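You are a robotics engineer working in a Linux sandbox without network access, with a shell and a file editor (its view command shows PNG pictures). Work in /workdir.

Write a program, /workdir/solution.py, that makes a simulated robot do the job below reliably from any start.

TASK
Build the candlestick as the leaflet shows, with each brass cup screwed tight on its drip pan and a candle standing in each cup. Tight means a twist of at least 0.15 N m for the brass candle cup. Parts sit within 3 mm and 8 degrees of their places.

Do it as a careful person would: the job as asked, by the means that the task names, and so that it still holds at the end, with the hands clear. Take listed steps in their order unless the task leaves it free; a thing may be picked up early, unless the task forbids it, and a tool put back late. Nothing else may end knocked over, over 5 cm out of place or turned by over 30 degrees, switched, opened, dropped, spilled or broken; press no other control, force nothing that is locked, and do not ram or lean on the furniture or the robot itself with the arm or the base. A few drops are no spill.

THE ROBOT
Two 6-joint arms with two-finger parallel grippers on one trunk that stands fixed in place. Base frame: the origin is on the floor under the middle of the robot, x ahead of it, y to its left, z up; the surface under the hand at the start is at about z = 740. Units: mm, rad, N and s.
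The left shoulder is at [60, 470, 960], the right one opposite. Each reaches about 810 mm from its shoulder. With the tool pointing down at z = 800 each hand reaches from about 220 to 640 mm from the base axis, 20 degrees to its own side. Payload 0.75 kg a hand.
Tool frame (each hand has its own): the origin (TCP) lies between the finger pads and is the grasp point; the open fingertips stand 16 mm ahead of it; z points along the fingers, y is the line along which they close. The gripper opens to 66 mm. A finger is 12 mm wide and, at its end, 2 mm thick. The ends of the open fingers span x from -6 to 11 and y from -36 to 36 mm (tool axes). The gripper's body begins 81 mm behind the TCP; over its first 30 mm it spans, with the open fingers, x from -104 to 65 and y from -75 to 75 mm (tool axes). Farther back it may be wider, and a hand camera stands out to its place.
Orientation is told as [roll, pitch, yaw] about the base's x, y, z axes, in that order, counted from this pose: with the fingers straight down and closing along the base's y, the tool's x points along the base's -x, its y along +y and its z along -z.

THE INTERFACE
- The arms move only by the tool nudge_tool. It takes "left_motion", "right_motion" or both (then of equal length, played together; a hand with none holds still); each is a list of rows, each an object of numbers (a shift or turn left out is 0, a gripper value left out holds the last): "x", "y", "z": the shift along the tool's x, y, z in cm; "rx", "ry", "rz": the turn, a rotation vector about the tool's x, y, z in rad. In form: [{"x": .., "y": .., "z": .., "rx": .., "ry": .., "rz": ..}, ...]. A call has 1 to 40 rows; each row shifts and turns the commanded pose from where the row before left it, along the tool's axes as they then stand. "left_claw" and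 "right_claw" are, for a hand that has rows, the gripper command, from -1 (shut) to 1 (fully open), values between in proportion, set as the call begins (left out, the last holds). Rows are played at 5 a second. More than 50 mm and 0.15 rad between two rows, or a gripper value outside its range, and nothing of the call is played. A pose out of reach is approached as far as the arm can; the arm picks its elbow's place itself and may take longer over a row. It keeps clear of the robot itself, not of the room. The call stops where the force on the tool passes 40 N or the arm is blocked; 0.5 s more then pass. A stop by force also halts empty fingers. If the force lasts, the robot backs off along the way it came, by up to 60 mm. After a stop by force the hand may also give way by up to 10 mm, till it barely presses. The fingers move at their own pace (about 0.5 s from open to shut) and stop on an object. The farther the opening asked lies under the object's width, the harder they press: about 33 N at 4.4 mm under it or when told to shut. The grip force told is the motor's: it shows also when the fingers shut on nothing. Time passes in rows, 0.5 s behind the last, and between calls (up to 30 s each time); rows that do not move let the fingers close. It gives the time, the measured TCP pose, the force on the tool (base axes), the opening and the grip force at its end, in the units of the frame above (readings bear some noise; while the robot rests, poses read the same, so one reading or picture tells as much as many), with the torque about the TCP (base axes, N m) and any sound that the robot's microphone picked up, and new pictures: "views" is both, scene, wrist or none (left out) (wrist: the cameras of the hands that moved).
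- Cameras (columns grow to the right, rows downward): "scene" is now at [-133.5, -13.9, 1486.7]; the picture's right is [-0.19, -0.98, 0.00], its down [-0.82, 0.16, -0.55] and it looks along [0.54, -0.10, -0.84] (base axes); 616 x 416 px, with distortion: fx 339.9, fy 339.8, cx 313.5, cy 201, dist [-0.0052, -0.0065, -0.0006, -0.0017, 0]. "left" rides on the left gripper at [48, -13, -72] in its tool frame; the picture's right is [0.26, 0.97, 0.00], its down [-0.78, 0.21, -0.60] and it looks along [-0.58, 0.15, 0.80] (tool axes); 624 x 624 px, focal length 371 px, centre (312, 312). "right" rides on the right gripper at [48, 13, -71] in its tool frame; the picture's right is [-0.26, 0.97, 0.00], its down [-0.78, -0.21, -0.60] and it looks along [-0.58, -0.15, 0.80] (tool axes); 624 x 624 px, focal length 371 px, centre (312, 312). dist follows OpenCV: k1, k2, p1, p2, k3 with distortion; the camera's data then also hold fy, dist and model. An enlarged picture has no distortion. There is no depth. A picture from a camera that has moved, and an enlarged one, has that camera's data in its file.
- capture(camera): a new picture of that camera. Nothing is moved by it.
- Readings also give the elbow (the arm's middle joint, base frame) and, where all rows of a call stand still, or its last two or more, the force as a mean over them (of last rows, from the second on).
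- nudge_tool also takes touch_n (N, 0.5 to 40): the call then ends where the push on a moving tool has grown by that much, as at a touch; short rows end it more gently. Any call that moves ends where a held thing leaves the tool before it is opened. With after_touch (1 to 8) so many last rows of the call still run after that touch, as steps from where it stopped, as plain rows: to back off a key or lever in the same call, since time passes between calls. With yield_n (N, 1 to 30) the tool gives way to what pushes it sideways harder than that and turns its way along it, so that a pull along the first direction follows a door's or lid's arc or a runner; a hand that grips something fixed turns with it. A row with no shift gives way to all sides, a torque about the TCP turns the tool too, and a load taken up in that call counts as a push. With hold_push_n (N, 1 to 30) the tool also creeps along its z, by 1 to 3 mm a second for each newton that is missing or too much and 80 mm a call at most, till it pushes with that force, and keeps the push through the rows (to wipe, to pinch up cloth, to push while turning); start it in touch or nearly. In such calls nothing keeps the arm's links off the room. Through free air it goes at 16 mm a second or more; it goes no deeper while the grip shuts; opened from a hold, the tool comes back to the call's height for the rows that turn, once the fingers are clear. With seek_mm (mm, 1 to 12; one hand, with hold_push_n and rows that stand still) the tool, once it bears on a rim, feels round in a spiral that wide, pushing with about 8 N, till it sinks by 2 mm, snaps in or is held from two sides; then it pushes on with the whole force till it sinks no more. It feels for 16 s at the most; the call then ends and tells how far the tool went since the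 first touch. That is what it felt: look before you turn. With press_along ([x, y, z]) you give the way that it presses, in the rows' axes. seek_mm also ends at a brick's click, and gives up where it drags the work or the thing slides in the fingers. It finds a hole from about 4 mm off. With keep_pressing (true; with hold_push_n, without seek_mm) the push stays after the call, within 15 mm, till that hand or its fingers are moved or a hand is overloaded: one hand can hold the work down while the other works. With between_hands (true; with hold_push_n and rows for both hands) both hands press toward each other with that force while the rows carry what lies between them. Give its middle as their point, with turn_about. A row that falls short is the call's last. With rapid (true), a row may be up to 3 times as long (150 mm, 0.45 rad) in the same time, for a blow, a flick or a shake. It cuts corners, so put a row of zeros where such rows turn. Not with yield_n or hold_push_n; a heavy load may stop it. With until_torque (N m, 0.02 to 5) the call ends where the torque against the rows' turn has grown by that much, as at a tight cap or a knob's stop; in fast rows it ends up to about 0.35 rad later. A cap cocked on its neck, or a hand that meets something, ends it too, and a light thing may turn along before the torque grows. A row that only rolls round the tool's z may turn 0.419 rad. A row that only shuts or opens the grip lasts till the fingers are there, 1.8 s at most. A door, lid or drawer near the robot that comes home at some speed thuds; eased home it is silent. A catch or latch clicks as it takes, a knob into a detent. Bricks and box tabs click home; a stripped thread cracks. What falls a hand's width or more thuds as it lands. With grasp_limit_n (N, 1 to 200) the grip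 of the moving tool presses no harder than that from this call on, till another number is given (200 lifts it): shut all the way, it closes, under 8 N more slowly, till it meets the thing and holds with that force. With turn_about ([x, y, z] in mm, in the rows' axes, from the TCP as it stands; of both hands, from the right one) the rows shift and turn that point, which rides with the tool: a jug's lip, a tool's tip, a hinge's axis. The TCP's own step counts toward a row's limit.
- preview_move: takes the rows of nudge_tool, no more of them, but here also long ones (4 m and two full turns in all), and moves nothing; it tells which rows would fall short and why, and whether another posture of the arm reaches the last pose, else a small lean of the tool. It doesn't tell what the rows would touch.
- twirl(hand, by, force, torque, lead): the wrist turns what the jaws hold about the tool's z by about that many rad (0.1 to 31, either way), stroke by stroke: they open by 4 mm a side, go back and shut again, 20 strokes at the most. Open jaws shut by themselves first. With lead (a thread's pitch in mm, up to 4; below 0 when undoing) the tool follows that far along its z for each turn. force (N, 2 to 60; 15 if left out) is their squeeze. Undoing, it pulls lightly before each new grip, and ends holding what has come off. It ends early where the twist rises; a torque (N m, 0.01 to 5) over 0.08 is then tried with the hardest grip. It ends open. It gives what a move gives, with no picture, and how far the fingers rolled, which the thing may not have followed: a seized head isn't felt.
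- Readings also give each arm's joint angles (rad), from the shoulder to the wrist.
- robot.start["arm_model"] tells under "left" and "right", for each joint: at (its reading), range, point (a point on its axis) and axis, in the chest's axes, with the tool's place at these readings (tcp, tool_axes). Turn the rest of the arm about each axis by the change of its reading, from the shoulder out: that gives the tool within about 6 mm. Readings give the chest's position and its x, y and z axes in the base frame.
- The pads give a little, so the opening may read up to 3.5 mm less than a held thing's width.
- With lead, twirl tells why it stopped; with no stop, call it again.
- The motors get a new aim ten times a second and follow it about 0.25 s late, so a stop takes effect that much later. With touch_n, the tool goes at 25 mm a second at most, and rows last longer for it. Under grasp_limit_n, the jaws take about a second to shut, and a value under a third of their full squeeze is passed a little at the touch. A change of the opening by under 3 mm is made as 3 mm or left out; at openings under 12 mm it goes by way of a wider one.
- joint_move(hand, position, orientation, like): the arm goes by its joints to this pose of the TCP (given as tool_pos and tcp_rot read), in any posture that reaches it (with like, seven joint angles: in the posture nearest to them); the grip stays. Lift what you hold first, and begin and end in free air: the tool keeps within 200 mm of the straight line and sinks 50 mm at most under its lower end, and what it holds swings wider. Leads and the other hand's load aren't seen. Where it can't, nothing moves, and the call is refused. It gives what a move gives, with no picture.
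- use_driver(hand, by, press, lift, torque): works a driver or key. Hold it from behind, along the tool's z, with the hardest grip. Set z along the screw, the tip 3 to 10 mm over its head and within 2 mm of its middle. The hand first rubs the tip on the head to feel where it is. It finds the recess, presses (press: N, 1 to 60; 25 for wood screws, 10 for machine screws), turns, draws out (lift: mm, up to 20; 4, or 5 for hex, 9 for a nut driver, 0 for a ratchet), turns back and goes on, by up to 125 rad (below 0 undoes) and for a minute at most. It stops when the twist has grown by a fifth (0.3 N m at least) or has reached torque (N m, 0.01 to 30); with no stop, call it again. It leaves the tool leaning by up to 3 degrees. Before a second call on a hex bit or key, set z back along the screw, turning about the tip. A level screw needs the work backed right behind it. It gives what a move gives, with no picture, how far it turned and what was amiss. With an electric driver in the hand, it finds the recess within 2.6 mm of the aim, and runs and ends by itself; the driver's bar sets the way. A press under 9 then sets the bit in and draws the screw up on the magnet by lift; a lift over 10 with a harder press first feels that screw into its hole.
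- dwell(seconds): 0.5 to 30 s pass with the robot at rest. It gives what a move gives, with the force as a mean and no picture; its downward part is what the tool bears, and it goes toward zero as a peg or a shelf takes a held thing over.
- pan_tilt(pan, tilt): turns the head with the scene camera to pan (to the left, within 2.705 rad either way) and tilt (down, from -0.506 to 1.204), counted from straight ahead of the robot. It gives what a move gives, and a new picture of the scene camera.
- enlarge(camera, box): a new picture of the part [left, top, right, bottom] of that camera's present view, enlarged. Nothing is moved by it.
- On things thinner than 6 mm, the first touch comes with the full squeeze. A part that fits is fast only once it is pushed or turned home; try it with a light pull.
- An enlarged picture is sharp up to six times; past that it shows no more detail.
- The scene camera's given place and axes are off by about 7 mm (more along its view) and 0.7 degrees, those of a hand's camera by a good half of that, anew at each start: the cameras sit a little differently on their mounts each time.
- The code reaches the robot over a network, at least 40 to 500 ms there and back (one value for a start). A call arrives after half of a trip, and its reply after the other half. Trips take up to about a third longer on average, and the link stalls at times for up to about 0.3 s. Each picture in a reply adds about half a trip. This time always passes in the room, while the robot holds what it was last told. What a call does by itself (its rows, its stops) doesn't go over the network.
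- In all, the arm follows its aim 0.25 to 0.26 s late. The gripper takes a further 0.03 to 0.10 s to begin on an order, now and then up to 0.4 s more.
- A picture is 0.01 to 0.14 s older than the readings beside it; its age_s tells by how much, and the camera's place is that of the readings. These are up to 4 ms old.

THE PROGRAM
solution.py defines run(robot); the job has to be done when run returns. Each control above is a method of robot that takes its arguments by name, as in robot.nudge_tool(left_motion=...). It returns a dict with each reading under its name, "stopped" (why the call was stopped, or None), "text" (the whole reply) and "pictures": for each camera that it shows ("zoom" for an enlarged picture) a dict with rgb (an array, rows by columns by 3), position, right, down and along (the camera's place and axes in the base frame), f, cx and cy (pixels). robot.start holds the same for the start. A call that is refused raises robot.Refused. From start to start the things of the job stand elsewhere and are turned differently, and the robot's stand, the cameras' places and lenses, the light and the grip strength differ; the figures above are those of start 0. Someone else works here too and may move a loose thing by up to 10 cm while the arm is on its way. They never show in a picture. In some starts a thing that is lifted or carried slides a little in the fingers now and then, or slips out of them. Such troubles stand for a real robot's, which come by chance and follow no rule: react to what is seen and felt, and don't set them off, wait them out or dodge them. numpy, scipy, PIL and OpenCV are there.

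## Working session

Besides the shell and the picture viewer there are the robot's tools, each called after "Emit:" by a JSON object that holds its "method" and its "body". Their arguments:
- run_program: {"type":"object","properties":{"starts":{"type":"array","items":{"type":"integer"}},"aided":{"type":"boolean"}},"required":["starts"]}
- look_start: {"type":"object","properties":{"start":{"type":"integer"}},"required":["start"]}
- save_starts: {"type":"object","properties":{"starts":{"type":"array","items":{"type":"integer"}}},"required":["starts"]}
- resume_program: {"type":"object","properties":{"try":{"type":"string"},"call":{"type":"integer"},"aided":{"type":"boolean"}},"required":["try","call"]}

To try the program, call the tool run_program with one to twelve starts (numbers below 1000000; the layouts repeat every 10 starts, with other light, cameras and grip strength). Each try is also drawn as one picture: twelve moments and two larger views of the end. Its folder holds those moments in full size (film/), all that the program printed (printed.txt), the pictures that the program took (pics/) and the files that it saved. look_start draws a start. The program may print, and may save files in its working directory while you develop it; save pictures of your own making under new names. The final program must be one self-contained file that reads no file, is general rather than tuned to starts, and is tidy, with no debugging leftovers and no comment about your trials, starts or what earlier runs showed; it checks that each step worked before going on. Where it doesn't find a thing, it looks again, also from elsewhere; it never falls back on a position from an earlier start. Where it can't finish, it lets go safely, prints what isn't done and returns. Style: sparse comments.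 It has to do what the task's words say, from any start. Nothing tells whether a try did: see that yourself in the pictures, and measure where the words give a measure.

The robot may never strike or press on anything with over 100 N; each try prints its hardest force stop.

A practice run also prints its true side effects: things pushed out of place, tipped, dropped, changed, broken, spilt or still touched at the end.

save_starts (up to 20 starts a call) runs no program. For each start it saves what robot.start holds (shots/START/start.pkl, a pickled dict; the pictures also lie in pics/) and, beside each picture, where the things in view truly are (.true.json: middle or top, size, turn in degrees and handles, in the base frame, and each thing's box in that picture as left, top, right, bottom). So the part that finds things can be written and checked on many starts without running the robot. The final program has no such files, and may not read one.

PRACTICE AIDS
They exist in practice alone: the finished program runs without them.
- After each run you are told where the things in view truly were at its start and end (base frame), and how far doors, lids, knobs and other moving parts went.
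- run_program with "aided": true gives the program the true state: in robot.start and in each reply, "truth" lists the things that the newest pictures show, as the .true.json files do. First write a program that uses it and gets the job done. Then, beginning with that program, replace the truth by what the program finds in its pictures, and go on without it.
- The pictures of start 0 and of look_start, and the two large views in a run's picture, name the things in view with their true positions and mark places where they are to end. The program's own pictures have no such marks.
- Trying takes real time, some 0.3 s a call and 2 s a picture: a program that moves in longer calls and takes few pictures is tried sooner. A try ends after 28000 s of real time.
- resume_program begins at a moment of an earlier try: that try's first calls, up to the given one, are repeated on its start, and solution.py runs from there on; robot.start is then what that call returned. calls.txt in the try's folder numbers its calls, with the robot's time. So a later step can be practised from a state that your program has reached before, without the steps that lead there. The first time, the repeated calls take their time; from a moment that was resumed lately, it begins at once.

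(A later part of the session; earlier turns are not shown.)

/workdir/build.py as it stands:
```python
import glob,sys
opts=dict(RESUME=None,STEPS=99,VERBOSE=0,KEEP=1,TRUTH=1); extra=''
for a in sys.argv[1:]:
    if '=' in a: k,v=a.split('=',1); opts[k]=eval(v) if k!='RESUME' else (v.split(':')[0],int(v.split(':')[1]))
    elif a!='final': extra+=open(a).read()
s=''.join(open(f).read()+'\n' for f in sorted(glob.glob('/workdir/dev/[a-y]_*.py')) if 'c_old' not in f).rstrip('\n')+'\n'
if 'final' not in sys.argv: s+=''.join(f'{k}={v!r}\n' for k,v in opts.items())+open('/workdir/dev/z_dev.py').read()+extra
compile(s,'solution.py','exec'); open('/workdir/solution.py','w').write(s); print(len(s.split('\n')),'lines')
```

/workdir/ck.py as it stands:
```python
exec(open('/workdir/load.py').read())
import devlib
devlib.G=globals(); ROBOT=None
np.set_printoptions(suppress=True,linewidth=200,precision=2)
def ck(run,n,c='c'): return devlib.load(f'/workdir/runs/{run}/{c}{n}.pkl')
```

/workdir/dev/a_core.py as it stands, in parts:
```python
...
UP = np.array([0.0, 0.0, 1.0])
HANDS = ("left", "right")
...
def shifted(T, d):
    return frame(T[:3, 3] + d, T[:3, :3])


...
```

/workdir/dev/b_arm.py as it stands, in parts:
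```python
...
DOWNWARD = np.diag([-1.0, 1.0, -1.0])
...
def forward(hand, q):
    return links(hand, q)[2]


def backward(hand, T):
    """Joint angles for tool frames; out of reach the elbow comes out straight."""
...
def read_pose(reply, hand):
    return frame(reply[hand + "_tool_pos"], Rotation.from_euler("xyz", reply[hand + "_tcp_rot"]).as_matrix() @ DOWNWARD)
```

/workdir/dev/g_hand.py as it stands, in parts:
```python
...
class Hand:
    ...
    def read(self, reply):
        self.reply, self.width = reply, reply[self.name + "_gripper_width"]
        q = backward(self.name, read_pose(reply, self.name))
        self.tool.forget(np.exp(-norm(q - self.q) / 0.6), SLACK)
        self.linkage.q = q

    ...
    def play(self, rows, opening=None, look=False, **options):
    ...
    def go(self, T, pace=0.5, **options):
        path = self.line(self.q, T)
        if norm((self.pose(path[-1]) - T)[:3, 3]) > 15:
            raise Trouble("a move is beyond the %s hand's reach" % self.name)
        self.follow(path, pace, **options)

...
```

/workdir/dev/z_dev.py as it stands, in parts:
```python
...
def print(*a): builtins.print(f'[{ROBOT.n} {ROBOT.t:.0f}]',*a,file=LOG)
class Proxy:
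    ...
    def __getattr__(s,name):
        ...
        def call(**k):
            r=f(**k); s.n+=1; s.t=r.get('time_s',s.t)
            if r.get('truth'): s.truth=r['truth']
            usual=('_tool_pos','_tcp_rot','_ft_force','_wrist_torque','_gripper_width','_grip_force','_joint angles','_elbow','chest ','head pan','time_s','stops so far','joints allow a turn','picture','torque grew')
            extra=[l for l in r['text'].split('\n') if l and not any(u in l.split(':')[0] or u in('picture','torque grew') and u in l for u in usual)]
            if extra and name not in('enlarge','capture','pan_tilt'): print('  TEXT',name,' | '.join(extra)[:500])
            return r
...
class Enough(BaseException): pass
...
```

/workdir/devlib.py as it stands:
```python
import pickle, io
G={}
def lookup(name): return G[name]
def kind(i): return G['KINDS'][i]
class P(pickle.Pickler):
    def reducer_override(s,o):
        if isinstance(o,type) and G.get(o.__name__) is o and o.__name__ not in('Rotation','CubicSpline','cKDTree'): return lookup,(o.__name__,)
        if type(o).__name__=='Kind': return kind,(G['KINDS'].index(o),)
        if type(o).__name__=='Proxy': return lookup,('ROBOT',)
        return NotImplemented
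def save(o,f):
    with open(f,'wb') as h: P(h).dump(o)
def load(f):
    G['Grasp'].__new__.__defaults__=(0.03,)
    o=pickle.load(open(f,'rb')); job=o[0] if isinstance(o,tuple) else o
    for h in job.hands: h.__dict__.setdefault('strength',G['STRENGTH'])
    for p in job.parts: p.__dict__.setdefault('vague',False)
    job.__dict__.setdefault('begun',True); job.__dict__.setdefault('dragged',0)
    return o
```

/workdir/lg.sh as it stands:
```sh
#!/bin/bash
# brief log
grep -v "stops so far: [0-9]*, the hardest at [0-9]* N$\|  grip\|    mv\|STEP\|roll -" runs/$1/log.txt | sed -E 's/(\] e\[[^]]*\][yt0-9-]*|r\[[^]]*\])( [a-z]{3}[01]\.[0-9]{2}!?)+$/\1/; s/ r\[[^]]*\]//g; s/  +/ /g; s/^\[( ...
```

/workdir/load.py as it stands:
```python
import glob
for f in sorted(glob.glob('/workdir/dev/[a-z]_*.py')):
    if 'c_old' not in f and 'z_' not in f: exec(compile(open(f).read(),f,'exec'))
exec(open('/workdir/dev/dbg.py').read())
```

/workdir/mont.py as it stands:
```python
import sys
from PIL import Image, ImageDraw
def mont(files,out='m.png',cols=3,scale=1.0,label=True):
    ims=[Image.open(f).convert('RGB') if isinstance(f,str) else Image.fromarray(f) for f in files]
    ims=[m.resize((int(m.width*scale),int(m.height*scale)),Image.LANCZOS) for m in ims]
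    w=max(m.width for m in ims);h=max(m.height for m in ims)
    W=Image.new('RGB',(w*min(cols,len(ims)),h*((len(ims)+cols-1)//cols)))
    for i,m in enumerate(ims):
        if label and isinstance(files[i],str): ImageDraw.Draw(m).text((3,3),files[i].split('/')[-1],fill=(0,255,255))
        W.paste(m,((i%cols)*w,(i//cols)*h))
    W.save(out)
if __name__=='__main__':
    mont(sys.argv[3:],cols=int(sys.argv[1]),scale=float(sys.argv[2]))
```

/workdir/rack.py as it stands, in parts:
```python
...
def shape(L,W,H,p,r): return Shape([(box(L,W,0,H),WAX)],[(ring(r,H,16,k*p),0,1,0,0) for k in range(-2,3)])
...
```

```bash
cd /workdir; for d in runs/027_* runs/031_*; do for f in $d/k*.pkl $d/c*.pkl; do grep -a -o -m1 "[a-z]* hand out of reach[^)]*)" $f | head -1 | sed "s|^|$f |"; done; done 2>/dev/null | sed 's/hand out of reach, approached as far as the arm can: //; s/runs\///' | cut -c1-190 | head -50
```

```text
027_start19/k52.pkl right row 28 (row 28: the arm would meet the robot's body; short by 4.0 mm and 0.017 rad)
031_start23/k224.pkl right row 3 (row 3: the arm would meet the robot's body; short by 4.0 mm and 0.0 rad)
031_start23/c224.pkl right row 3 (row 3: the arm would meet the robot's body; short by 4.0 mm and 0.0 rad)
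031_start29/k203.pkl right row 16 (row 16: the arm is stretched; short by 4.0 mm and 0.017 rad)
031_start29/k209.pkl right row 1 (row 1: the arm is stretched; short by 35.0 mm and 0.07 rad)
031_start29/k215.pkl right row 1 (row 1: the arm is stretched; short by 43.0 mm and 0.07 rad)
031_start29/k221.pkl right row 1 (row 1: the arm is stretched; short by 45.0 mm and 0.052 rad)
031_start29/k227.pkl right row 1 (row 1: the arm is stretched; short by 44.0 mm and 0.052 rad)
031_start29/k233.pkl right row 1 (row 1: the arm is stretched; short by 46.0 mm and 0.087 rad)
031_start29/k239.pkl right row 1 (row 1: the arm is stretched; short by 44.0 mm and 0.07 rad)
031_start29/k246.pkl right row 1 (row 1: joint 5 at its end (1 is at the shoulder)
031_start29/k253.pkl right row 1 (row 1: joint 5 at its end (1 is at the shoulder)
031_start29/k261.pkl right row 1 (row 1: joint 5 at its end (1 is at the shoulder)
031_start29/k44.pkl right row 34 (row 34: the arm would meet the robot's body; short by 4.0 mm and 0.0 rad)
```

```bash
cd /workdir; cat > x_jm.py <<'E'

def main(job):
    h=job.hands[1]
    def show(tag):
        u=backward(h.name,h.command); print(tag,'pos',read_pose(h.reply,h.name)[:3,3],'cmd',h.command[:3,3],'u-q',1000*(u-h.q),'t',h.reply['time_s'])
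    def sync():
        T=h.command; e=Rotation.from_matrix(T[:3,:3]@DOWNWARD).as_euler('xyz')
        r=h.robot.joint_move(hand=h.name,position=[float(x) for x in T[:3,3]],orientation=[float(x) for x in e],like=h.reply[h.name+'_joint angles'])
        h.read(r)
    show('start')
    h.go(shifted(h.T,40*UP)); show('up')
    sync(); show('sync in place')
    h.play([{'z':0.}]*2); show('zero')
    h.read(h.robot.nudge_tool(right_motion=[{'x':2.0,'rz':0.05},{'z':0.}])); show('desync')
    sync(); show('sync')
    h.play([{'z':0.}]*2); show('zero')
    for d in ((30,0,0),(0,0,-20),(-30,0,20)):
        h.go(shifted(h.T,np.array(d,float))); show('go')
    h.read(h.robot.nudge_tool(right_motion=[{'z':-0.5},{'z':0.}])); show('desync')
    sync(); show('sync')
    for d in ((30,0,0),(0,0,-20),(-30,0,20)):
        h.go(shifted(h.T,np.array(d,float))); show('go')
    raise Enough()
E
sed -i "s/usual=('_tool_pos'/usual=('_mean force','_tool_pos'/" dev/z_dev.py; python3 build.py RESUME=031_start29:34 STEPS=2 x_jm.py
```

```text
2656 lines
```

Emit:
{"method": "resume_program", "body": {"try": "031_start29", "call": 34}}

```text
start 29: the program ran to its end; ended at 135 s after 14 calls; force stops 0; side effects: none; picture: runs/033_start29/film.png
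truly, at the start (base frame, mm): candlestick foot middle [481.0, -106.0, 819.0], turned -93.0 degrees; iron ball middle [606.0, -159.0, 760.0], turned 160.0 degrees; long candle arm middle [269.0, -146.0, 769.0], turned -90.0 degrees; brass spacer middle [469.0, -278.0, 757.0], turned 170.0 degrees; short candle arm middle [690.0, 244.0, 767.0], turned -106.0 degrees; drip pan middle [413.0, 43.0, 745.0], turned 8.0 degrees; beeswax candle middle [631.0, 25.0, 779.0], turned -37.0 degrees; drip pan middle [308.0, 240.0, 745.0], turned 17.0 degrees; beeswax candle middle [283.0, -451.0, 779.0], turned -32.0 degrees; drip pan middle [536.0, 11.0, 745.0], turned -94.0 degrees; beeswax candle middle [672.0, -472.0, 779.0], turned -22.0 degrees; drip pan middle [471.0, 190.0, 745.0], turned 69.0 degrees; beeswax candle middle [655.0, -343.0, 779.0], turned 175.0 degrees; drip pan middle [570.0, 164.0, 745.0], turned 13.0 degrees; beeswax candle middle [516.0, -359.0, 779.0], turned 78.0 degrees; brass candle cup middle [348.0, -104.0, 753.0], turned -71.0 degrees
truly, at the end (base frame, mm): candlestick foot middle [463.0, -72.0, 819.0], turned -94.0 degrees; iron ball middle [606.0, -159.0, 760.0], turned 160.0 degrees; long candle arm middle [269.0, -146.0, 769.0], turned -90.0 degrees; brass spacer middle [364.0, -248.0, 757.0], turned 44.0 degrees; short candle arm middle [690.0, 244.0, 767.0], turned -106.0 degrees; drip pan middle [413.0, 43.0, 745.0], turned 8.0 degrees; beeswax candle middle [631.0, 25.0, 779.0], turned -37.0 degrees; drip pan middle [308.0, 240.0, 745.0], turned 17.0 degrees; beeswax candle middle [283.0, -451.0, 779.0], turned -32.0 degrees; drip pan middle [536.0, 11.0, 745.0], turned -94.0 degrees; drip pan middle [471.0, 190.0, 745.0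], turned 69.0 degrees; beeswax candle middle [655.0, -343.0, 779.0], turned 175.0 degrees; drip pan middle [570.0, 164.0, 745.0], turned 13.0 degrees; beeswax candle middle [516.0, -359.0, 779.0], turned 78.0 degrees; brass candle cup middle [348.0, -104.0, 753.0], turned -71.0 degrees; brass candle cup middle [455.0, -434.0, 753.0], turned 31.0 degrees
calls 48 cpu 1 undone 20
```

```bash
cd /workdir; cut -c1-330 runs/033_start29/log.txt | head -40
```

```text
[34 119] start pos [ 362.  -243.8  814.3] cmd [ 365.2 -238.2  824. ] u-q [  2.1 -21.6  -6.9  11.6  -0.5  -3. ] t 118.8
[35 120] up pos [ 361.6 -244.6  852.4] cmd [ 364.6 -239.3  864.2] u-q [  1.5 -24.8  -9.9  11.5   3.   -1.8] t 120.3
[36 121] sync in place pos [ 360.4 -243.5  852.9] cmd [ 364.6 -239.3  864.2] u-q [  0.6 -22.9 -10.7   3.4   2.2  -0.7] t 121.2
[37 122] zero pos [ 360.4 -243.2  853.1] cmd [ 364.6 -239.3  864.2] u-q [  1.  -22.5 -10.6   1.    2.7  -0.8] t 122.2
[38 123] desync pos [ 379.6 -246.2  861. ] cmd [ 364.6 -239.3  864.2] u-q [ 37.5 -34.5  40.7   0.  -18.7  -7.7] t 123.2
[39 124] sync pos [ 363.4 -241.9  852.3] cmd [ 364.6 -239.3  864.2] u-q [  3.6 -35.5   6.6  -0.5  -7.1  -2.1] t 124.1
[40 125] zero pos [ 362.6 -242.3  851.5] cmd [ 364.6 -239.3  864.2] u-q [  4.  -35.3   3.1  -2.4  -4.8   0.4] t 125.1
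[41 127] go pos [ 390.1 -242.9  843.9] cmd [ 393.7 -240.8  849.2] u-q [ -1.8  -5.3 -13.3   2.6   6.9  -1.3] t 126.6
[42 128] go pos [ 389.7 -242.8  824.9] cmd [ 389.4 -242.5  825.6] u-q [-0.5 -2.1  0.7  4.2  0.4  2.2] t 127.8
[43 129] go pos [ 360.4 -242.9  845.9] cmd [ 361.2 -240.2  859.4] u-q [  4.5 -36.9   1.9  -0.2   4.7   6.2] t 129.2
[44 130] desync pos [ 358.9 -244.3  850.2] cmd [ 361.2 -240.2  859.4] u-q [  5.  -24.7   0.5  -0.2  -9.7   6.8] t 130.3
[45 131] sync pos [ 359.9 -243.2  850. ] cmd [ 361.2 -240.2  859.4] u-q [  5.1 -25.    0.2  -2.2  -1.6   8.1] t 131.1
[46 132] go pos [ 389.3 -243.6  848.7] cmd [ 393.5 -241.5  853.3] u-q [ -1.1  -2.9 -14.1  -1.3   4.4  -3.6] t 132.5
[47 134] go pos [ 388.8 -243.2  828.7] cmd [ 389.2 -243.2  829.6] u-q [-0.3 -1.7 -1.1 -0.4  1.6 -0.3] t 133.8
[48 135] go pos [ 360.5 -242.7  850.1] cmd [ 360.8 -240.8  863.4] u-q [  2.8 -37.9   4.2   1.5   4.7   4.2] t 135.2
```

```bash
cd /workdir; ./lg.sh 031_start26 200 | awk '$1>=312 && $1<=352' | head -60; cat > mv.py <<'E'
exec(open('ck.py').read())
np.set_printoptions(precision=0)
M=np.loadtxt(f'runs/{sys.argv[1]}/moves.txt')
for i,r in enumerate(M):
    if not int(sys.argv[2])<=i<int(sys.argv[3]): continue
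    h=HANDS[int(r[0])]; q0,q,u,g=r[15:39].reshape(4,6)
    print(i,h[0],int(r[1]),'q',np.round(100*q),'miss',1000*(g-q),'u-q',1000*(u-q),'cartmiss',(forward(h,g)-forward(h,q))[:3,3],forward(h,q)[:3,3])
E
python3 mv.py 031_start26 103 114
```

```text
315 sink True -1.3,-0.2,9.7 .. 0.0,1.0,-0.2 -0.1,-0.5,-0.6 Fz -1.6
317 FIT pan [475.5 78.7 816.1]
318 look l pan0.88/223 d[0.3 0. 0.8] e[ 2.5 -2.9 1.6] lon0.90/47 d[ 5.6 -1. -4. ] e[ 3.8 0.4 -3.5]y-1
320 look l pan0.78/185 d[-0. -0. 0.1] e[-2.8 1.3 0.4]t3 lon0.98!/45 d[ 0.1 -0.1 -0. ] e[ 3.7 0.4 -3.5]y-1
327 sink True -2.2,1.6,6.1 .. -0.2,-0.5,1.2 1.1,-0.7,-0.7 Fz 1.0
330 sink True 0.7,-0.7,7.3 .. -0.1,0.4,1.5 0.4,0.0,-1.2 Fz 2.4
330 height 5.6 lateral [ 0.4 -0. ]
333 sink False -0.0,0.0,7.6 .. 1.0,-1.2,5.9 1.7,-1.3,4.5 Fz 10.3
335 look l pan0.04!/11 d[ 0.1 -0.1 -0. ]
336 Trying again: the pan does not sit in its place.
336 RECOVER left None
337 INSPECT pan [480.4 74.9 818.1]
337 PEER [480.2 74.9 823.4] (0.0,)
338 look l pan0.15!/19 d[-0.8 4.7 -1.3]
338 PEER [479.1 79.6 822.3] (0.9,)
339 look l pan0.06!/7 d[-0.7 0.9 0.5]
339 PEER [478.5 80.3 822.9] (-0.9,)
340 look l pan0.04!/5 d[-0.1 -0.1 0.1]
340 Trying again: the candlestick is not where it was.
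340 RECOVER left None
347 adopt: unknown []
347 INSPECT pan [478.8 80.3 817.5]
347 PEER [478.5 80.3 822.9] (0.0,)
348 look l pan0.09!/11 d[-0.2 0. -0.2]
348 PEER [478.5 80.3 822.8] (0.9,)
349 look l pan0.06!/7 d[-0.6 0.1 0.2]
349 PEER [478.3 80.5 823. ] (-0.9,)
350 look l pan0.04!/5 d[-0.1 -0.1 0. ]
350 Trying again: the candlestick is not where it was.
350 RECOVER left None
103 l -1 q [-27. -65. 117.  -5. 102. 230.] miss [  3. -10.  -9.   5.   2.  -1.] u-q [  1.  -1.  16.  12. -10. -10.] cartmiss [5. 1. 7.] [550. 326. 795.]
104 l -1 q [-27. -64. 116.  -5. 100. 230.] miss [ 2.  1.  3.  3.  1. -1.] u-q [ 4.  0.  4. 20. -9. -5.] cartmiss [-1.  2. -1.] [555. 325. 795.]
105 l -1 q [-27. -60. 117.  -4.  96. 229.] miss [ 3.  2. -0. -5. -6.  6.] u-q [  6.   2.  19.  15. -16.  -4.] cartmiss [ 1.  0. -1.] [553. 327. 770.]
106 l 5 q [-27. -64. 117.  -4.  98. 229.] miss [-1. -0. -0.  1.  5. -0.] u-q [  2. -46.   3.  14.  -6.  -7.] cartmiss [-1. -0.  0.] [555. 326. 789.]
107 l 5 q [-68. -26.  14.  -5. 165. -96.] miss [ -6. -54. 118.  -5. -60.   2.] u-q [ -4. -52. 121.   5. -65.  -2.] cartmiss [-6. -1. -3.] [521.  83. 874.]
108 l 5 q [ -75.  -51.   61.   -1.  138. -101.] miss [ 1. 24. -3. -3. 12.  0.] u-q [ -3. -57.  45.   7. -29.  -2.] cartmiss [ -3.   2. -13.] [486.  68. 884.]
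109 l 5 q [ -75.  -49.   64.   -1.  135. -101.] miss [  0.   3. -20.  -1.  12.   2.] u-q [  2.  -1.  25.   1. -17.  -0.] cartmiss [ 2. -2.  4.] [482.  72. 858.]
110 l -1 q [ -75.  -47.   60.   -2.  136. -101.] miss [  1.  -6.  29.  -1. -10.   1.] u-q [ -2. -56.  32.   5. -21.   3.] cartmiss [-3.  3. -6.] [488.  68. 860.]
111 l -1 q [ -74.  -49.   63.   -2.  136. -101.] miss [ -4.   6. -19.  -3.  12.  -3.] u-q [  2. -50.  29.   8.  -9.   0.] cartmiss [-1. -3.  2.] [486.  74. 862.]
112 l -1 q [ -74.  -49.   61.   -1.  137. -101.] miss [-2.  2. 13. -1. -9.  1.] u-q [  0. -48.  27.   7. -18.   0.] cartmiss [-2.  0. -5.] [488.  74. 870.]
113 l -1 q [-74. -87. 100.  -4. 141.  -5.] miss [ -2.   3. -25.  -3.  13.   5.] u-q [ -5. -39.  17.   5.  -5.   5.] cartmiss [ 1. -3.  6.] [423. 125. 954.]
```

```bash
cd /workdir; grep -E "^\[(30[0-9]|31[0-9]|32[0-9]|33[0-5]) " runs/031_start26/log.txt | grep -v grip | cut -c1-330; python3 mont.py 2 1 runs/031_start26/o318.jpg runs/031_start26/o320.jpg runs/031_start26/o335.jpg runs/031_start26/o338.jpg
```

```text
[301 630]   sink True 0.4,-0.7,25.8 -0.2,-1.5,24.8 0.2,-0.4,22.9 -0.3,0.2,19.2 -0.4,0.3,14.8 0.1,0.1,13.9 0.6,-0.8,10.8 -0.3,0.5,6.1 -0.2,0.3,2.8 -0.2,0.1,0.2 Fz 0.8
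[301 630]   height 18.0 lateral [0.1 0.2]
[306 636]   sink True -0.3,0.1,20.0 -0.0,-0.3,16.4 0.1,-0.3,12.7 -0.1,-0.4,8.4 -0.4,-0.0,3.6 -0.0,-0.2,0.7 Fz 1.6
[306 636]   height -1.3 lateral [-0.1  0.1]
[308 640]   look l sho0.98/183 d[-0.1  0.1 -0.8] r[ 0.   0.1 -0.4] e[-2.   0.8 -0. ]y1 lon0.85 foo0.94 spa0.90 bal0.00! can0.00!
[309 641]   seated (array([-0.1,  0.2, -0.7]), array([ 0.2, -0. , -0.3]))
[309 641] STEP cpu 33 wall 885 rss 181
[309 641] PICK left pan rest 0 [554.2 330.6 745.4] open 66 tilt 0 q [-0.3 -0.6  1.2 -0.   0.9  2.3]
[310 645]   look l pan0.79/213 d[ 0.2  0.2 -0. ] r[-0. -0. -0.] e[-2.8  1.7  0.4] cup0.89 pan0.75 can0.99 cup0.95 lon0.00! foo0.95 pan0.00!
[315 652]   sink True -1.3,-0.2,9.7 -2.4,0.2,2.9 0.0,1.0,-0.2 -0.1,-0.5,-0.6 Fz -1.6
[317 655] FIT pan [475.5  78.7 816.1]
[318 662]   look l pan0.88/223 d[0.3 0.  0.8] r[ 0.2 -0.1 -0.7] e[ 2.5 -2.9  1.6] lon0.90/47 d[ 5.6 -1.  -4. ] r[ 0.4 -3.  -1.4] e[ 3.8  0.4 -3.5]y-1 cup0.13! cup0.11! pan0.00!
[320 666]   look l pan0.78/185 d[-0.  -0.   0.1] r[ 0.1  0.  -0.3] e[-2.8  1.3  0.4]t3 lon0.98!/45 d[ 0.1 -0.1 -0. ] r[-0. -0. -0.] e[ 3.7  0.4 -3.5]y-1 cup0.85 cup0.91 pan0.00!
[327 676]   sink True -2.2,1.6,6.1 -0.9,0.6,0.4 0.1,0.6,0.7 -0.5,0.1,1.0 0.8,-0.2,-0.6 0.4,0.5,0.7 -0.2,-0.5,1.2 1.1,-0.7,-0.7 Fz 1.0
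[330 680]   sink True 0.7,-0.7,7.3 -1.3,0.9,1.7 -0.1,0.4,1.5 0.4,0.0,-1.2 Fz 2.4
[330 680]   height 5.6 lateral [ 0.4 -0. ]
[333 684]   sink False -0.0,0.0,7.6 0.1,-0.2,7.4 1.0,-1.2,5.9 1.7,-1.3,4.5 Fz 10.3
[335 688]   look l pan0.04!/11 d[ 0.1 -0.1 -0. ] r[-0. -0. -0.] cup0.89 cup0.91 pan0.00!
```

View /workdir/m.png

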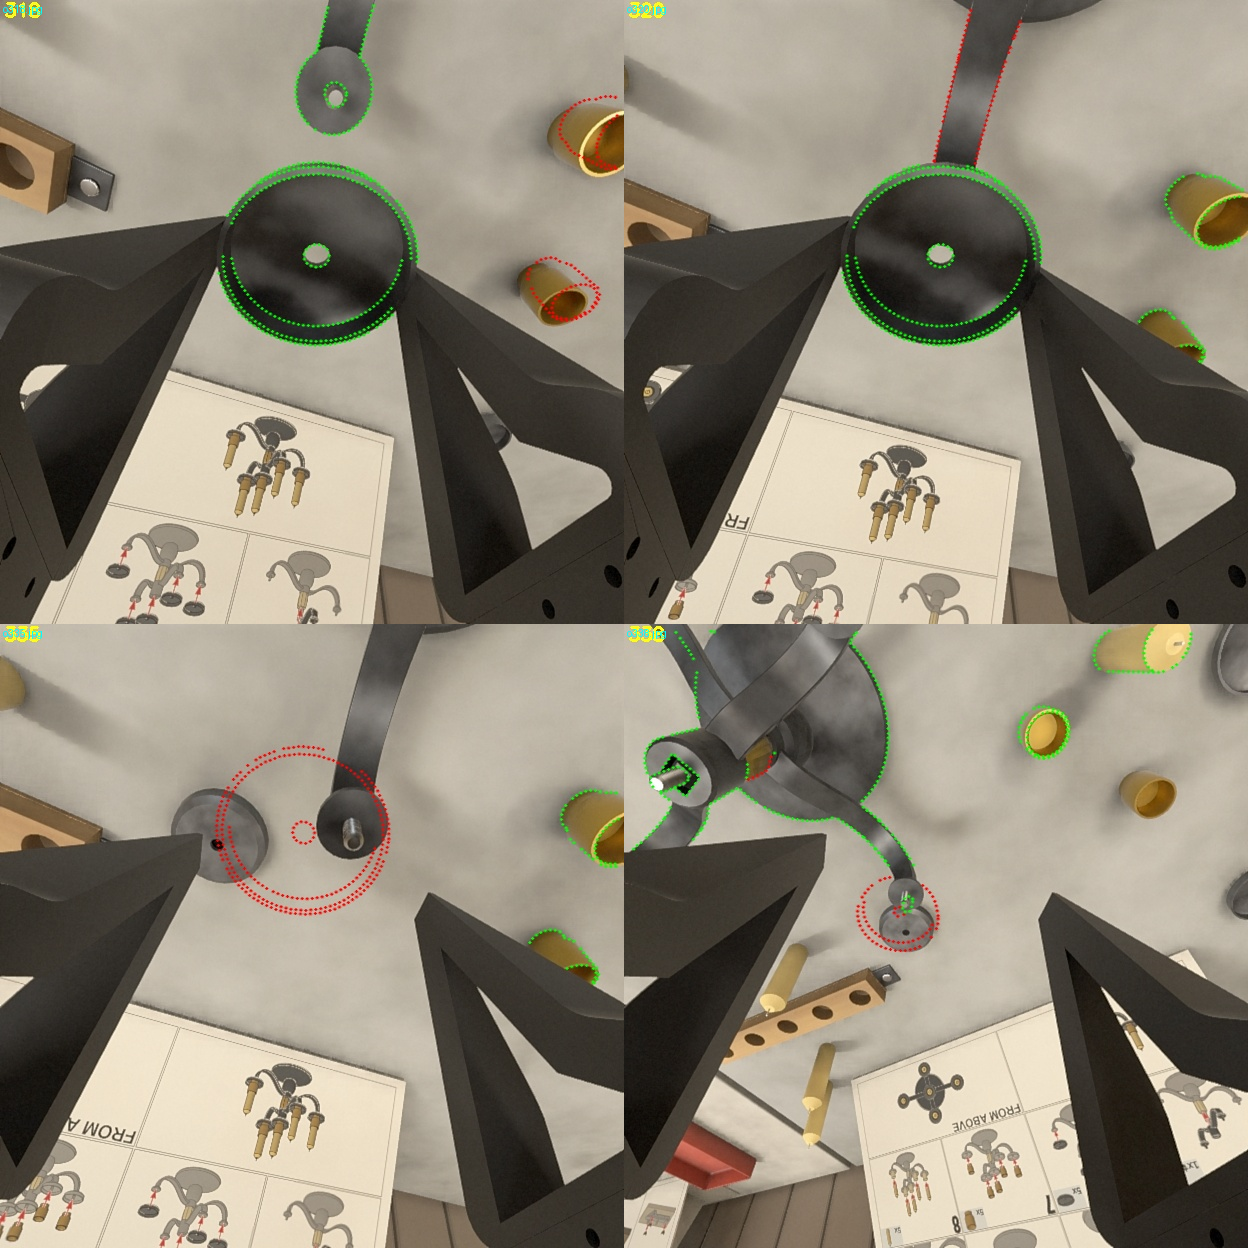

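```bash
cd /workdir; ./lg.sh 031_start28 200 | awk '$1>=488 && $1<=530' | head -40; ls runs/031_start28/o5[0-2]*; cat dev/e_find.py
```

```text
491 sink True 0.3,0.1,8.5 .. -0.8,0.7,-2.5 0.4,0.2,-2.4 Fz -1.6
494 sink True 0.3,0.1,5.6 .. 0.3,0.0,2.6 0.0,-0.7,-1.4 Fz 3.0
494 height 5.1 lateral [0.6 0.3]
497 sink True -0.1,-0.8,7.1 .. -0.7,-0.6,1.1 -0.8,-0.3,0.7 Fz 4.9
499 look l pan0.94/238 d[-0.7 -0.3 -0.7] e[ 1.8 -2.8 1.6]
500 seated (array([ 0.6, 0. , -0.1]), array([-0.1, -0.2, 0. ]))
500 PICK left pan rest 0 [603.7 479.1 745.4] open 66 tilt 10 q [-0. -0.4 0.7 0.1 1.3 1. ]
501 look l pan0.03!/7 d[ 0. 0. -0.]
501 adopt: unknown ['pan']
501 Trying again: the pan is not where it was.
501 RECOVER left None
508 adopt: unknown []
508 PICK left pan rest 0 [599.9 479. 745.4] open 66 tilt 0 q [ 0. -0.5 1. -0. 1.1 -1.8]
509 look l pan0.08!/22 d[ 0. -0. 0.]
509 adopt: unknown ['pan']
509 Trying again: the pan is not where it was.
509 RECOVER left None
516 adopt: unknown ['pan']
516 PEER [599.9 479. 745.4] (0,)
517 look l 
517 adopt: unknown ['pan']
517 PEER [599.9 479. 745.4] (1.2,)
518 look l 
518 adopt: unknown ['pan']
518 PEER [347.4 -26.1 818.6] (-1.2,)
520 look r sho0.97 lon0.75 foo0.86 pan0.48! pan0.69 pan0.98 spa0.96
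520 adopt: unknown ['pan']
520 PEER [347.4 -26.1 818.6] (1.2,)
521 look r sho0.97 lon0.89 foo0.98 pan0.65 pan0.64 spa1.00 pan0.60
521 adopt: unknown ['pan']
521 PEER [ 620. -330. 740.] (0,)
522 look r rac0.99 can0.00!
522 adopt: unknown ['pan']
522 PEER [ 620. -110. 740.] (0,)
523 look r rac1.00 pan0.61 can0.96
523 adopt: unknown ['pan']
523 PEER [620. 110. 740.] (0,)
525 look l cup0.66 can0.00!
525 adopt: unknown ['pan']
525 PEER [620. 330. 740.] (0,)
runs/031_start28/o501.jpg
runs/031_start28/o509.jpg
runs/031_start28/o517.jpg
runs/031_start28/o518.jpg
runs/031_start28/o520.jpg
runs/031_start28/o521.jpg
runs/031_start28/o522.jpg
runs/031_start28/o523.jpg
runs/031_start28/o525.jpg
runs/031_start28/o526.jpg
runs/031_start28/o528.jpg
runs/031_start28/o529.jpg

# ---------------------------------------------------------------- finding parts on the table

BENCH = np.array([[190.0, -520.0], [830.0, 620.0]])
UPRIGHT, LYING, UPSIDE_DOWN = range(3)


def on_bench(X, rim=0.0):
    return ((X[..., :2] > BENCH[0] + rim) & (X[..., :2] < BENCH[1] - rim)).all(-1)


def resting(kind, rest, xy=(0, 0), yaw=0.0):
    """Frame of a part that rests on the table with its middle over xy."""
    R = rot_z(yaw) @ (np.eye(3), rot_x(-np.pi / 2), rot_x(np.pi))[rest]
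    middle = R @ kind.shape.middle
    z = kind.side - middle[2] if rest == LYING else -(kind.shape.V @ R[2]).min()
    return frame((xy[0] - middle[0], xy[1] - middle[1], TABLE + z), R)


def rest_of(T):
    return UPRIGHT if T[2, 2] > 0.7 else UPSIDE_DOWN if T[2, 2] < -0.7 else LYING


def rests_of(kind, anyhow):
    if not anyhow:
        return [LYING if kind is CUP else UPRIGHT]
    return [UPRIGHT] + [LYING] * bool(kind.side) + [UPSIDE_DOWN] * (kind in (PAN, CUP))


def yaw_of(T):
    return heading(T[:3, 2]) - np.pi / 2 if rest_of(T) == LYING else heading(T[:3, 0])


def rested(kind, T):
    return resting(kind, rest_of(T), apply(T, kind.shape.middle), yaw_of(T))


def in_own_axes(T, sigmas):
    """Covariance of a small move of T, given sigmas along and about the axes that T is told in."""
    R = np.kron(np.eye(2), T[:3, :3])
    return R.T @ np.diag(np.square(sigmas)) @ R


class Colours:
    """Maps of how dark, how yellow and how much like the bare table each pixel is."""

    def __init__(self, view):
        rgb = cv2.GaussianBlur(view.rgb, (0, 0), 0.8).astype(np.float32)
        light, yellow, red = cv2.split(cv2.transform(rgb, np.float32([[0.33, 0.42, 0.25], [0.6, 0.4, -1], [1, -1, 0]])))
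        yellow, red = yellow / (light + 10), red / (light + 10)
        uv = np.stack(np.meshgrid(np.arange(0, view.w, 6), np.arange(0, view.h, 6)), -1)
        top = on_bench(view.on_plane(uv, TABLE), 70) & (view.ray(uv)[..., 2] < 0) & (light[::6, ::6] > 45)
        level, tint, flush = np.log(light[::6, ::6] + 1), yellow[::6, ::6], red[::6, ::6]
        top |= top.sum() < 50
        grey = top & (tint < np.percentile(tint[top], 40) + 0.08)
        x, y = uv[..., 0] / view.w - 0.5, uv[..., 1] / view.h - 0.5
        terms = np.stack([x * 0 + 1, x, y, x * x, x * y, y * y], -1)
        base = np.full(level.shape, np.percentile(level[grey], 60))
        for band in (0.3, 0.22, 0.16):
            use = grey & (np.abs(level - base) < band)
            A = terms[use]
            base = terms @ np.linalg.solve(A.T @ A + np.diag([1e-6, 1, 1, 3, 3, 3]), A.T @ level[use])
        self.light = light / cv2.resize(np.exp(base).astype(np.float32), (view.w, view.h))
        yellow, red = yellow - np.median(tint[use]), red - np.median(flush[use])
        self.yellow = np.clip((yellow - 0.16) / 0.2, 0, 1)
        self.dark = np.clip((0.72 - self.light) / 0.25, 0, 1) * (1 - self.yellow)
        size = int(22 * view.f / max(view.T[2, 3] - TABLE, 150) * max(-view.T[2, 2], 0.5)) // 2 * 2 + 1
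        self.filled = cv2.morphologyEx(self.dark, cv2.MORPH_CLOSE, np.ones((size, size), np.uint8))
        self.coloured = (yellow > 0.2) | (np.abs(red) > 0.13)
        self.bare = ~self.coloured & (self.light > 0.62) & (self.light < 1.24)

    def of(self, kind):
        return self.filled if kind is PAN else self.dark if kind.shape.stuff == IRON else self.yellow


def yaws_of(kind, rest):
    period = 2 * np.pi if rest == LYING else np.pi if kind.symmetry == 2 else 0
    steps = period * max(kind.shape.radius, 22) / 11
    return np.linspace(0, period, int(steps) + 1, endpoint=False)


def proposals(view, colour, kind, rests, taken, region):
    """Places where the part's silhouette fits the colour map: (score, frame), best first."""
    height = view.T[2, 3] - TABLE
    cell, scale = max(0.15 * height, 25.0, 0.35 * kind.shape.radius), min(1.0, 0.55 * height / view.f, 14 * height / view.f / kind.shape.radius ** 0.75)
    small = cv2.resize(colour * (1 - 0.6 * taken), None, fx=scale, fy=scale, interpolation=cv2.INTER_AREA)
    pad = 200
    small = cv2.copyMakeBorder(small, pad, pad, pad, pad, cv2.BORDER_CONSTANT)
    to_small = lambda X: (view.project(X) + 0.5) * scale - 0.5
    camera, found = inv(view.T), []
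    for x in np.arange(region[0][0], region[1][0], cell) + cell / 2:
        for y in np.arange(region[0][1], region[1][1], cell) + cell / 2:
            for rest in rests:
                middle = apply(resting(kind, rest, (x, y)), kind.shape.middle)
                depth = apply(camera, middle)[2]
                if depth < 60 or not view.inside(view.project(middle), -20):
                    continue
                at = to_small(middle)
                reach = np.ceil(np.abs(to_small(middle + square(cell + 8, 0)) - at).max(0)).astype(int)
                half = int(1.25 * kind.shape.radius * view.f * scale / depth) + 4
                corner = np.round(at).astype(int) - half
                low, high = corner - reach + pad, corner + reach + 2 * half + 1 + pad
                window = small[max(low[1], 0):high[1], max(low[0], 0):high[0]]
                if window.shape != tuple(high - low)[::-1] or window.sum() < 25:
                    continue
                for yaw in yaws_of(kind, rest):
                    T = resting(kind, rest, (x, y), yaw)
                    mask = view.silhouette([(kind.shape, camera @ T)], scale, corner, (2 * half + 1,) * 2)
                    if window.sum() < 0.4 * mask.sum():
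                        break
                    rim = cv2.dilate(mask, np.ones((5, 5), np.uint8)) - mask
                    score = cv2.matchTemplate(window, np.float32(mask / mask.sum() - rim / rim.sum()), cv2.TM_CCORR)
                    for j, i in np.argwhere((score > 0.2) & (score == cv2.dilate(score, np.ones((7, 7), np.uint8)))):
                        X = view.on_plane((at + (i, j) - reach + 0.5) / scale - 0.5, middle[2])
                        if np.abs(X - middle).max() < cell / 2 + 6:
                            found.append((float(score[j, i]), shifted(T, X - middle)))
    kept = []
    for score, T in sorted(found, key=lambda f: -f[0]):
        near = [K for _, K in kept if norm(apply(K, kind.shape.middle) - apply(T, kind.shape.middle)) < 14]
        if len(near) < 4 and not any(np.trace(K[:3, :3].T @ T[:3, :3]) > 2.97 for K in near):
            kept.append((score, T))
    return kept


def overlapping(view, shape, T, bodies):
    """Those of the bodies (in the camera's frame) that may touch the shape's outline in the picture."""
    P = apply(T, shape.middle)
    kept = []
    for other, F in bodies:
        Q = apply(F, other.middle)
        apart = np.arccos(np.clip(unit(P) @ unit(Q), -1, 1))
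        if apart < 1.15 * (shape.radius / norm(P) + other.radius / norm(Q)) + 0.08 or other.stuff == BLACK:
            kept.append((other, F))
    return kept


def spheres_at(kind, T):
    return np.c_[apply(T, kind.spheres[:, :3]), kind.spheres[:, 3]]


def gap(A, B):
    """Smallest distance between two sets of spheres."""
    if not len(A) or not len(B):
        return 1e3
    return float((np.linalg.norm(A[:, None, :3] - B[:, :3], axis=2) - A[:, 3:] - B[:, 3]).min())


class Sighting:
    """A proposal fitted to the edges; merit weighs edges met and colour covered."""

    def __init__(self, view, colours, kind, T, bodies):
        camera = inv(view.T)
        hiding = overlapping(view, kind.shape, camera @ T, bodies)
        lying, scale = rest_of(T) == LYING, view.f / norm(apply(camera, T[:3, 3]))
        lean = 0.12 if lying and kind is CUP and scale > 1.6 else 0.012
        sight = np.r_[T[:3, :3].T @ (T[:3, 3] - view.T[:3, 3]) * 0.02, 0, 0, 0]
        prior = np.linalg.inv(in_own_axes(T, (5, 5, 1.5, lean, lean, 0.25 if kind.symmetry or lying else 0.01)) + np.outer(sight, sight))
        spins = np.arange(4) * np.pi / 8 if kind.symmetry == 4 and not lying else (0,)
        reach = max(4.0, 6 * scale)
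        fitted = lambda F, search, reaches: fit_edges(view, [(kind.shape, np.eye(4))], F, prior, hiding, search, reaches)
        fits = [fitted(camera @ T @ frame(R=rot_z(spin)), 1.4 * reach * (kind.shape.stuff == IRON), (reach, 0.7 * reach, 3, 2, 2)) for spin in spins]
        for _ in range(2 * (scale > 1.6)):
            best = max(fits, key=lambda f: f.share)
            middle = apply(best.T, kind.shape.middle)
            if 0.2 < best.share < 0.85:
                fits += [fitted(shifted(best.T, -nearer * unit(middle)), 6, (4, 3, 2)) for nearer in (-3, 3, 6)]
        self.kind, self.fit = kind, max(fits, key=lambda f: f.share)
        T = view.T @ self.fit.T
        rest = rest_of(T)
        middle = apply(resting(kind, rest), kind.shape.middle)
        xy = view.on_plane(view.project(apply(T, kind.shape.middle)), middle[2])
        self.T, self.evidence = resting(kind, rest, xy, yaw_of(T)), self.fit.count - self.fit.points / 3
        line = Outline(view, [(kind.shape, self.fit.T)] + hiding, 1, 3)
        shown = (line.owner[line.label] == 0) & (line.label >= 0)
        if kind.shape.stuff == IRON:
            shown &= colours.yellow < 0.9
        self.fill = float(colours.of(kind)[shown].mean()) if shown.any() else 0.0
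        self.seen = shown.sum() / max(view.silhouette([(kind.shape, self.fit.T)]).sum(), 1)
        self.merit = self.fit.share * min(1.0, self.fill / 0.7) * min(1.0, self.seen / 0.7) ** 0.5 * (0.85 if rest == UPSIDE_DOWN else 1)


def leaflet_in(view):
    """The leaflet's frame, from the upper corners of the brightest sheet before the wall."""
    light = view.layers[..., 0]
    band = np.round(view.project(grid([850], range(-250, 250, 5), range(830, 920, 10))))
    paper = np.uint8(light > 0.88 * np.percentile(view.sample(band)[:, 0], 85))
    labels = cv2.connectedComponents(cv2.morphologyEx(paper, cv2.MORPH_CLOSE, np.ones((7, 7), np.uint8)))[1]
    met = view.sample(band, np.float32(labels)).astype(int)
    uv = cv2.findNonZero(np.uint8(labels == np.bincount(met[met > 0]).argmax()))[:, 0]
    left, right = view.on_plane(uv[(uv @ [[1, -1], [1, 1]]).argmin(0)], TABLE + LEAFLET.height)
    R = rot_z(heading(left - right) - np.pi / 2)
    return frame((left + right) / 2 - R @ LEAFLET.shape.middle * 2, R)


def post_turn(view, T, hiding):
    """By how much the foot at T (in the camera) has to turn for the lit and the shaded face of its post to lie as seen."""
    eye, across = inv(T)[:3, 3] * (1, 1, 0), np.arange(-9, 9.01, 0.2)
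    uv = view.pixel(apply(T, across[:, None, None] * np.cross(UP, unit(eye)) + np.arange(40, 135, 2.0)[:, None] * UP))
    free = (view.inside(uv) & (view.sample(uv, view.silhouette(hiding)) == 0)).all(0)
    if free.sum() < 15 or norm(eye) < 40:
        return None
    profile = np.log(view.sample(uv[:, free])[..., 0] + 10).mean(1)
    slope = np.gradient(profile)
    a, b = np.argmin(slope * (np.abs(across + 5.8) < 2)), np.argmax(slope * (np.abs(across - 5.8) < 2))
    if b - a < 35:
        return None
    faces, n = profile[a + 4:b - 3], np.arange(1, b - a - 7)
    k = np.argmax(np.cumsum(faces - faces.mean())[:-1] ** 2 / n / n[::-1])
    turn = np.arctan2(k + 4.5, b - a - k - 4.5)
    sharp = abs(faces[min(k + 3, len(faces) - 1)] - faces[max(k - 2, 0)]) > 0.09
    fits = abs(across[b] - across[a] - POST_SIDE * (np.cos(turn) + np.sin(turn))) < 1.7
    return wrap(heading(eye) + turn, np.pi / 2) if sharp and fits else None


def detect(view, wanted, known, hiding=(), region=BENCH, colours=None, barred=lambda X: False):
    """Finds the wanted parts {kind: (how many, rests)} beside the known ones [(kind, frame)]."""
    colours = colours or Colours(view)
    camera, known, found = inv(view.T), list(known), []
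    bodies = lambda: [(kind.shape, camera @ T) for kind, T in known] + list(hiding)
    missing = lambda kind: wanted[kind][0] - sum(s.kind is kind for s in found)
    free = lambda kind, T: not barred(apply(T, kind.shape.middle)) and all(gap(spheres_at(kind, T), spheres_at(*k)) > -7 for k in known)
    for least in (0.72, 0.5):
        taken, sightings = view.silhouette(bodies()).astype(np.float32), []
        for kind, (_, rests) in wanted.items():
            if missing(kind):
                places = [T for _, T in proposals(view, colours.of(kind), kind, rests, taken, region) if free(kind, T)]
                tries = (missing(kind) + 7) * min(4, sum(len(yaws_of(kind, rest)) for rest in rests))
                sightings += [Sighting(view, colours, kind, T, bodies()) for T in places[:tries]]
        for s in sorted(sightings, key=lambda s: -s.merit):
            if s.merit > least and missing(s.kind) and free(s.kind, s.T):
                rivals = [r for r in sightings if r.kind is s.kind and r.merit > 0.7 * s.merit and gap(*[spheres_at(s.kind, o.T) for o in (r, s)]) < -15]
                s = max([s] + [r for r in rivals if rest_of(r.T) != rest_of(s.T) and free(r.kind, r.T)], key=lambda r: r.evidence)
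                found.append(s)
                known.append((s.kind, s.T))
    return found
```

```bash
cd /workdir; python3 - <<'E'
import cv2,numpy as np,glob
r='runs/031_start28/'
print(sorted(glob.glob(r+'s*.jpg')))
a=cv2.imread(sorted(glob.glob(r+'s*.jpg'),key=lambda f:int(f.split('/s')[-1][:-4]))[0]); b=cv2.imread(r+'s516.jpg'); c=cv2.imread(r+'o509.jpg')
f=lambda i:cv2.resize(i,None,fx=1300/i.shape[1],fy=1300/i.shape[1],interpolation=cv2.INTER_AREA)
cv2.imwrite('m.png',np.vstack([f(a),f(b)])); print(a.shape)
E
grep -a "pan" runs/031_start28/log.txt | grep -a -E "PICK|Trying" | cut -c1-120; ./lg.sh 031_start28 200 | awk '$1>=530' | grep -v PEER | head -20
```

```text
['runs/031_start28/s508.jpg', 'runs/031_start28/s516.jpg', 'runs/031_start28/s545.jpg', 'runs/031_start28/s574.jpg', 'runs/031_start28/s603.jpg', 'runs/031_start28/s632.jpg', 'runs/031_start28/s661.jpg', 'runs/031_start28/s690.jpg', 'runs/031_start28/s719.jpg', 'runs/031_start28/s9.jpg']
(648, 1649, 3)
[33 121] PICK right pan rest 0 [412.   26.9 745.4] open 66 tilt 10 q [ 0.9 -0.3  0.6  0.2  1.1  2.4]
[396 780] PICK left pan rest 0 [308.2 161.6 745.4] open 66 tilt 28 q [-0.7 -0.6  1.4 -0.4  1.2 -0.5]
[421 827] PICK right pan rest 0 [ 474.4 -430.3  745.4] open 66 tilt 0 q [ 0.1 -0.8  1.6  0.1  0.8  0.6]
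[449 875] PICK left pan rest 0 [491.8 170.  745.4] open 66 tilt 20 q [-0.5 -0.4  0.8 -0.3  1.4 -0.9]
[475 921] PICK left pan rest 0 [409.1 153.2 745.4] open 66 tilt 0 q [-0.7 -0.7  1.4 -0.   0.9 -2. ]
[500 958] PICK left pan rest 0 [603.7 479.1 745.4] open 66 tilt 10 q [-0.  -0.4  0.7  0.1  1.3  1. ]
[501 964] Trying again: the pan is not where it was.
[508 968] PICK left pan rest 0 [599.9 479.  745.4] open 66 tilt 0 q [ 0.  -0.5  1.  -0.   1.1 -1.8]
[509 978] Trying again: the pan is not where it was.
[538 1059] Trying again: the pan is not found.
[567 1137] Trying again: the pan is not found.
[596 1216] Trying again: the pan is not found.
[625 1295] Trying again: the pan is not found.
[654 1375] Trying again: the pan is not found.
[683 1454] Trying again: the pan is not found.
[712 1534] Trying again: the pan is not found.
[741 1614] Trying again: the pan is not found.
531 look l sho0.00! lon0.00! pan0.00! foo1.00 spa0.00! bal0.00! pan0.00!
531 adopt: unknown ['pan']
532 look l cup0.98
532 adopt: unknown ['pan']
534 look r can0.98 cup0.89 cup0.84 can1.00 lon0.00! can1.00 foo0.00!
534 adopt: unknown ['pan']
535 look r pan1.00 sho0.82 lon0.98 foo0.97 can0.00! cup0.75 can1.00
535 adopt: unknown ['pan']
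537 look l lon0.78 sho0.86 foo0.98 pan0.63! pan0.97 spa0.95 pan0.92
537 adopt: unknown ['pan']
538 look l lon0.00!
538 adopt: unknown ['pan']
538 Trying again: the pan is not found.
538 RECOVER left None
545 adopt: unknown ['pan']
546 look l 
546 adopt: unknown ['pan']
547 look l 
547 adopt: unknown ['pan']
549 look r sho0.97 lon0.86 foo0.87 pan0.56! pan0.65 pan1.00 spa0.93
```

View /workdir/m.png

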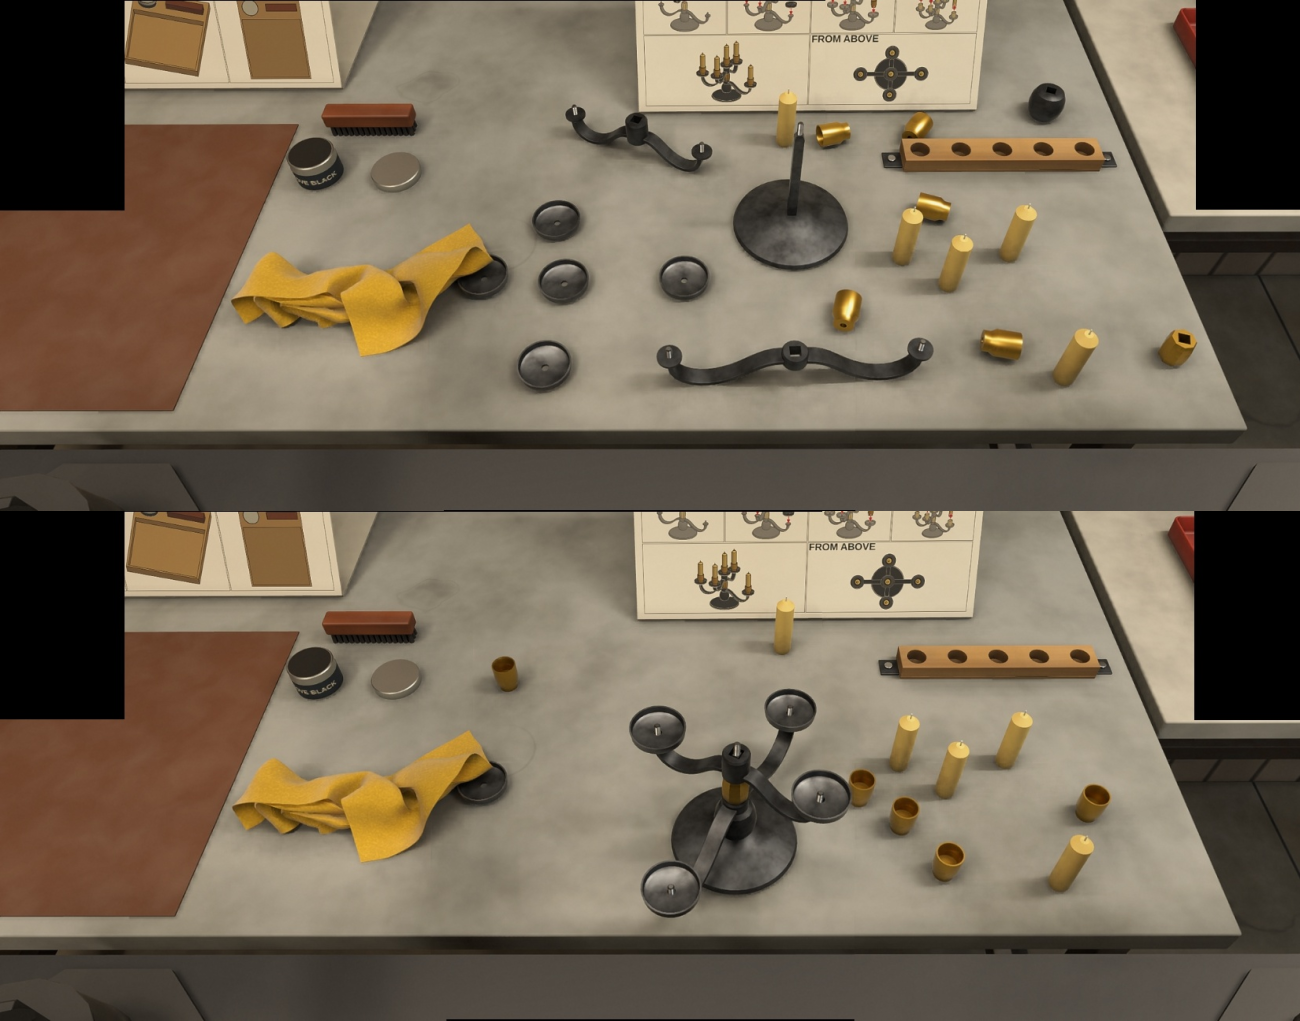

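```bash
cd /workdir; ls -d runs/*start8 runs/*start18; grep -a -B1 "look l" runs/031_start28/log.txt | grep -a "PEER" | sed -n 1,14p | cut -c1-80; python3 - <<'E'
import cv2,numpy as np,glob
ims=[]
for r in ('runs/027_start18/','runs/031_start28/'):
    a=cv2.imread(r+'s9.jpg'); ims.append(cv2.resize(a[230:480,420:732],None,fx=2,fy=2))
b=[cv2.imread('runs/031_start28/o%d.jpg'%n) for n in (532,538)]
cv2.imwrite('m.png',np.vstack([np.hstack(ims),np.hstack(b)]))
E
```

```text
runs/006_start8
runs/021_start8
runs/027_start18
[516 983] PEER [599.9 479.  745.4] (0,)
[517 991] PEER [599.9 479.  745.4] (1.2,)
[523 1015] PEER [620. 110. 740.] (0,)
[525 1022] PEER [620. 330. 740.] (0,)
[529 1033] PEER [460. 110. 740.] (0,)
[531 1040] PEER [460. 330. 740.] (0,)
[535 1050] PEER [300. 110. 740.] (0,)
[537 1056] PEER [300. 330. 740.] (0,)
[545 1061] PEER [600.  479.1 745.4] (0,)
[546 1070] PEER [600.  479.1 745.4] (1.2,)
[552 1093] PEER [620. 110. 740.] (0,)
[554 1101] PEER [620. 330. 740.] (0,)
[558 1111] PEER [460. 110. 740.] (0,)
[560 1118] PEER [460. 330. 740.] (0,)
```

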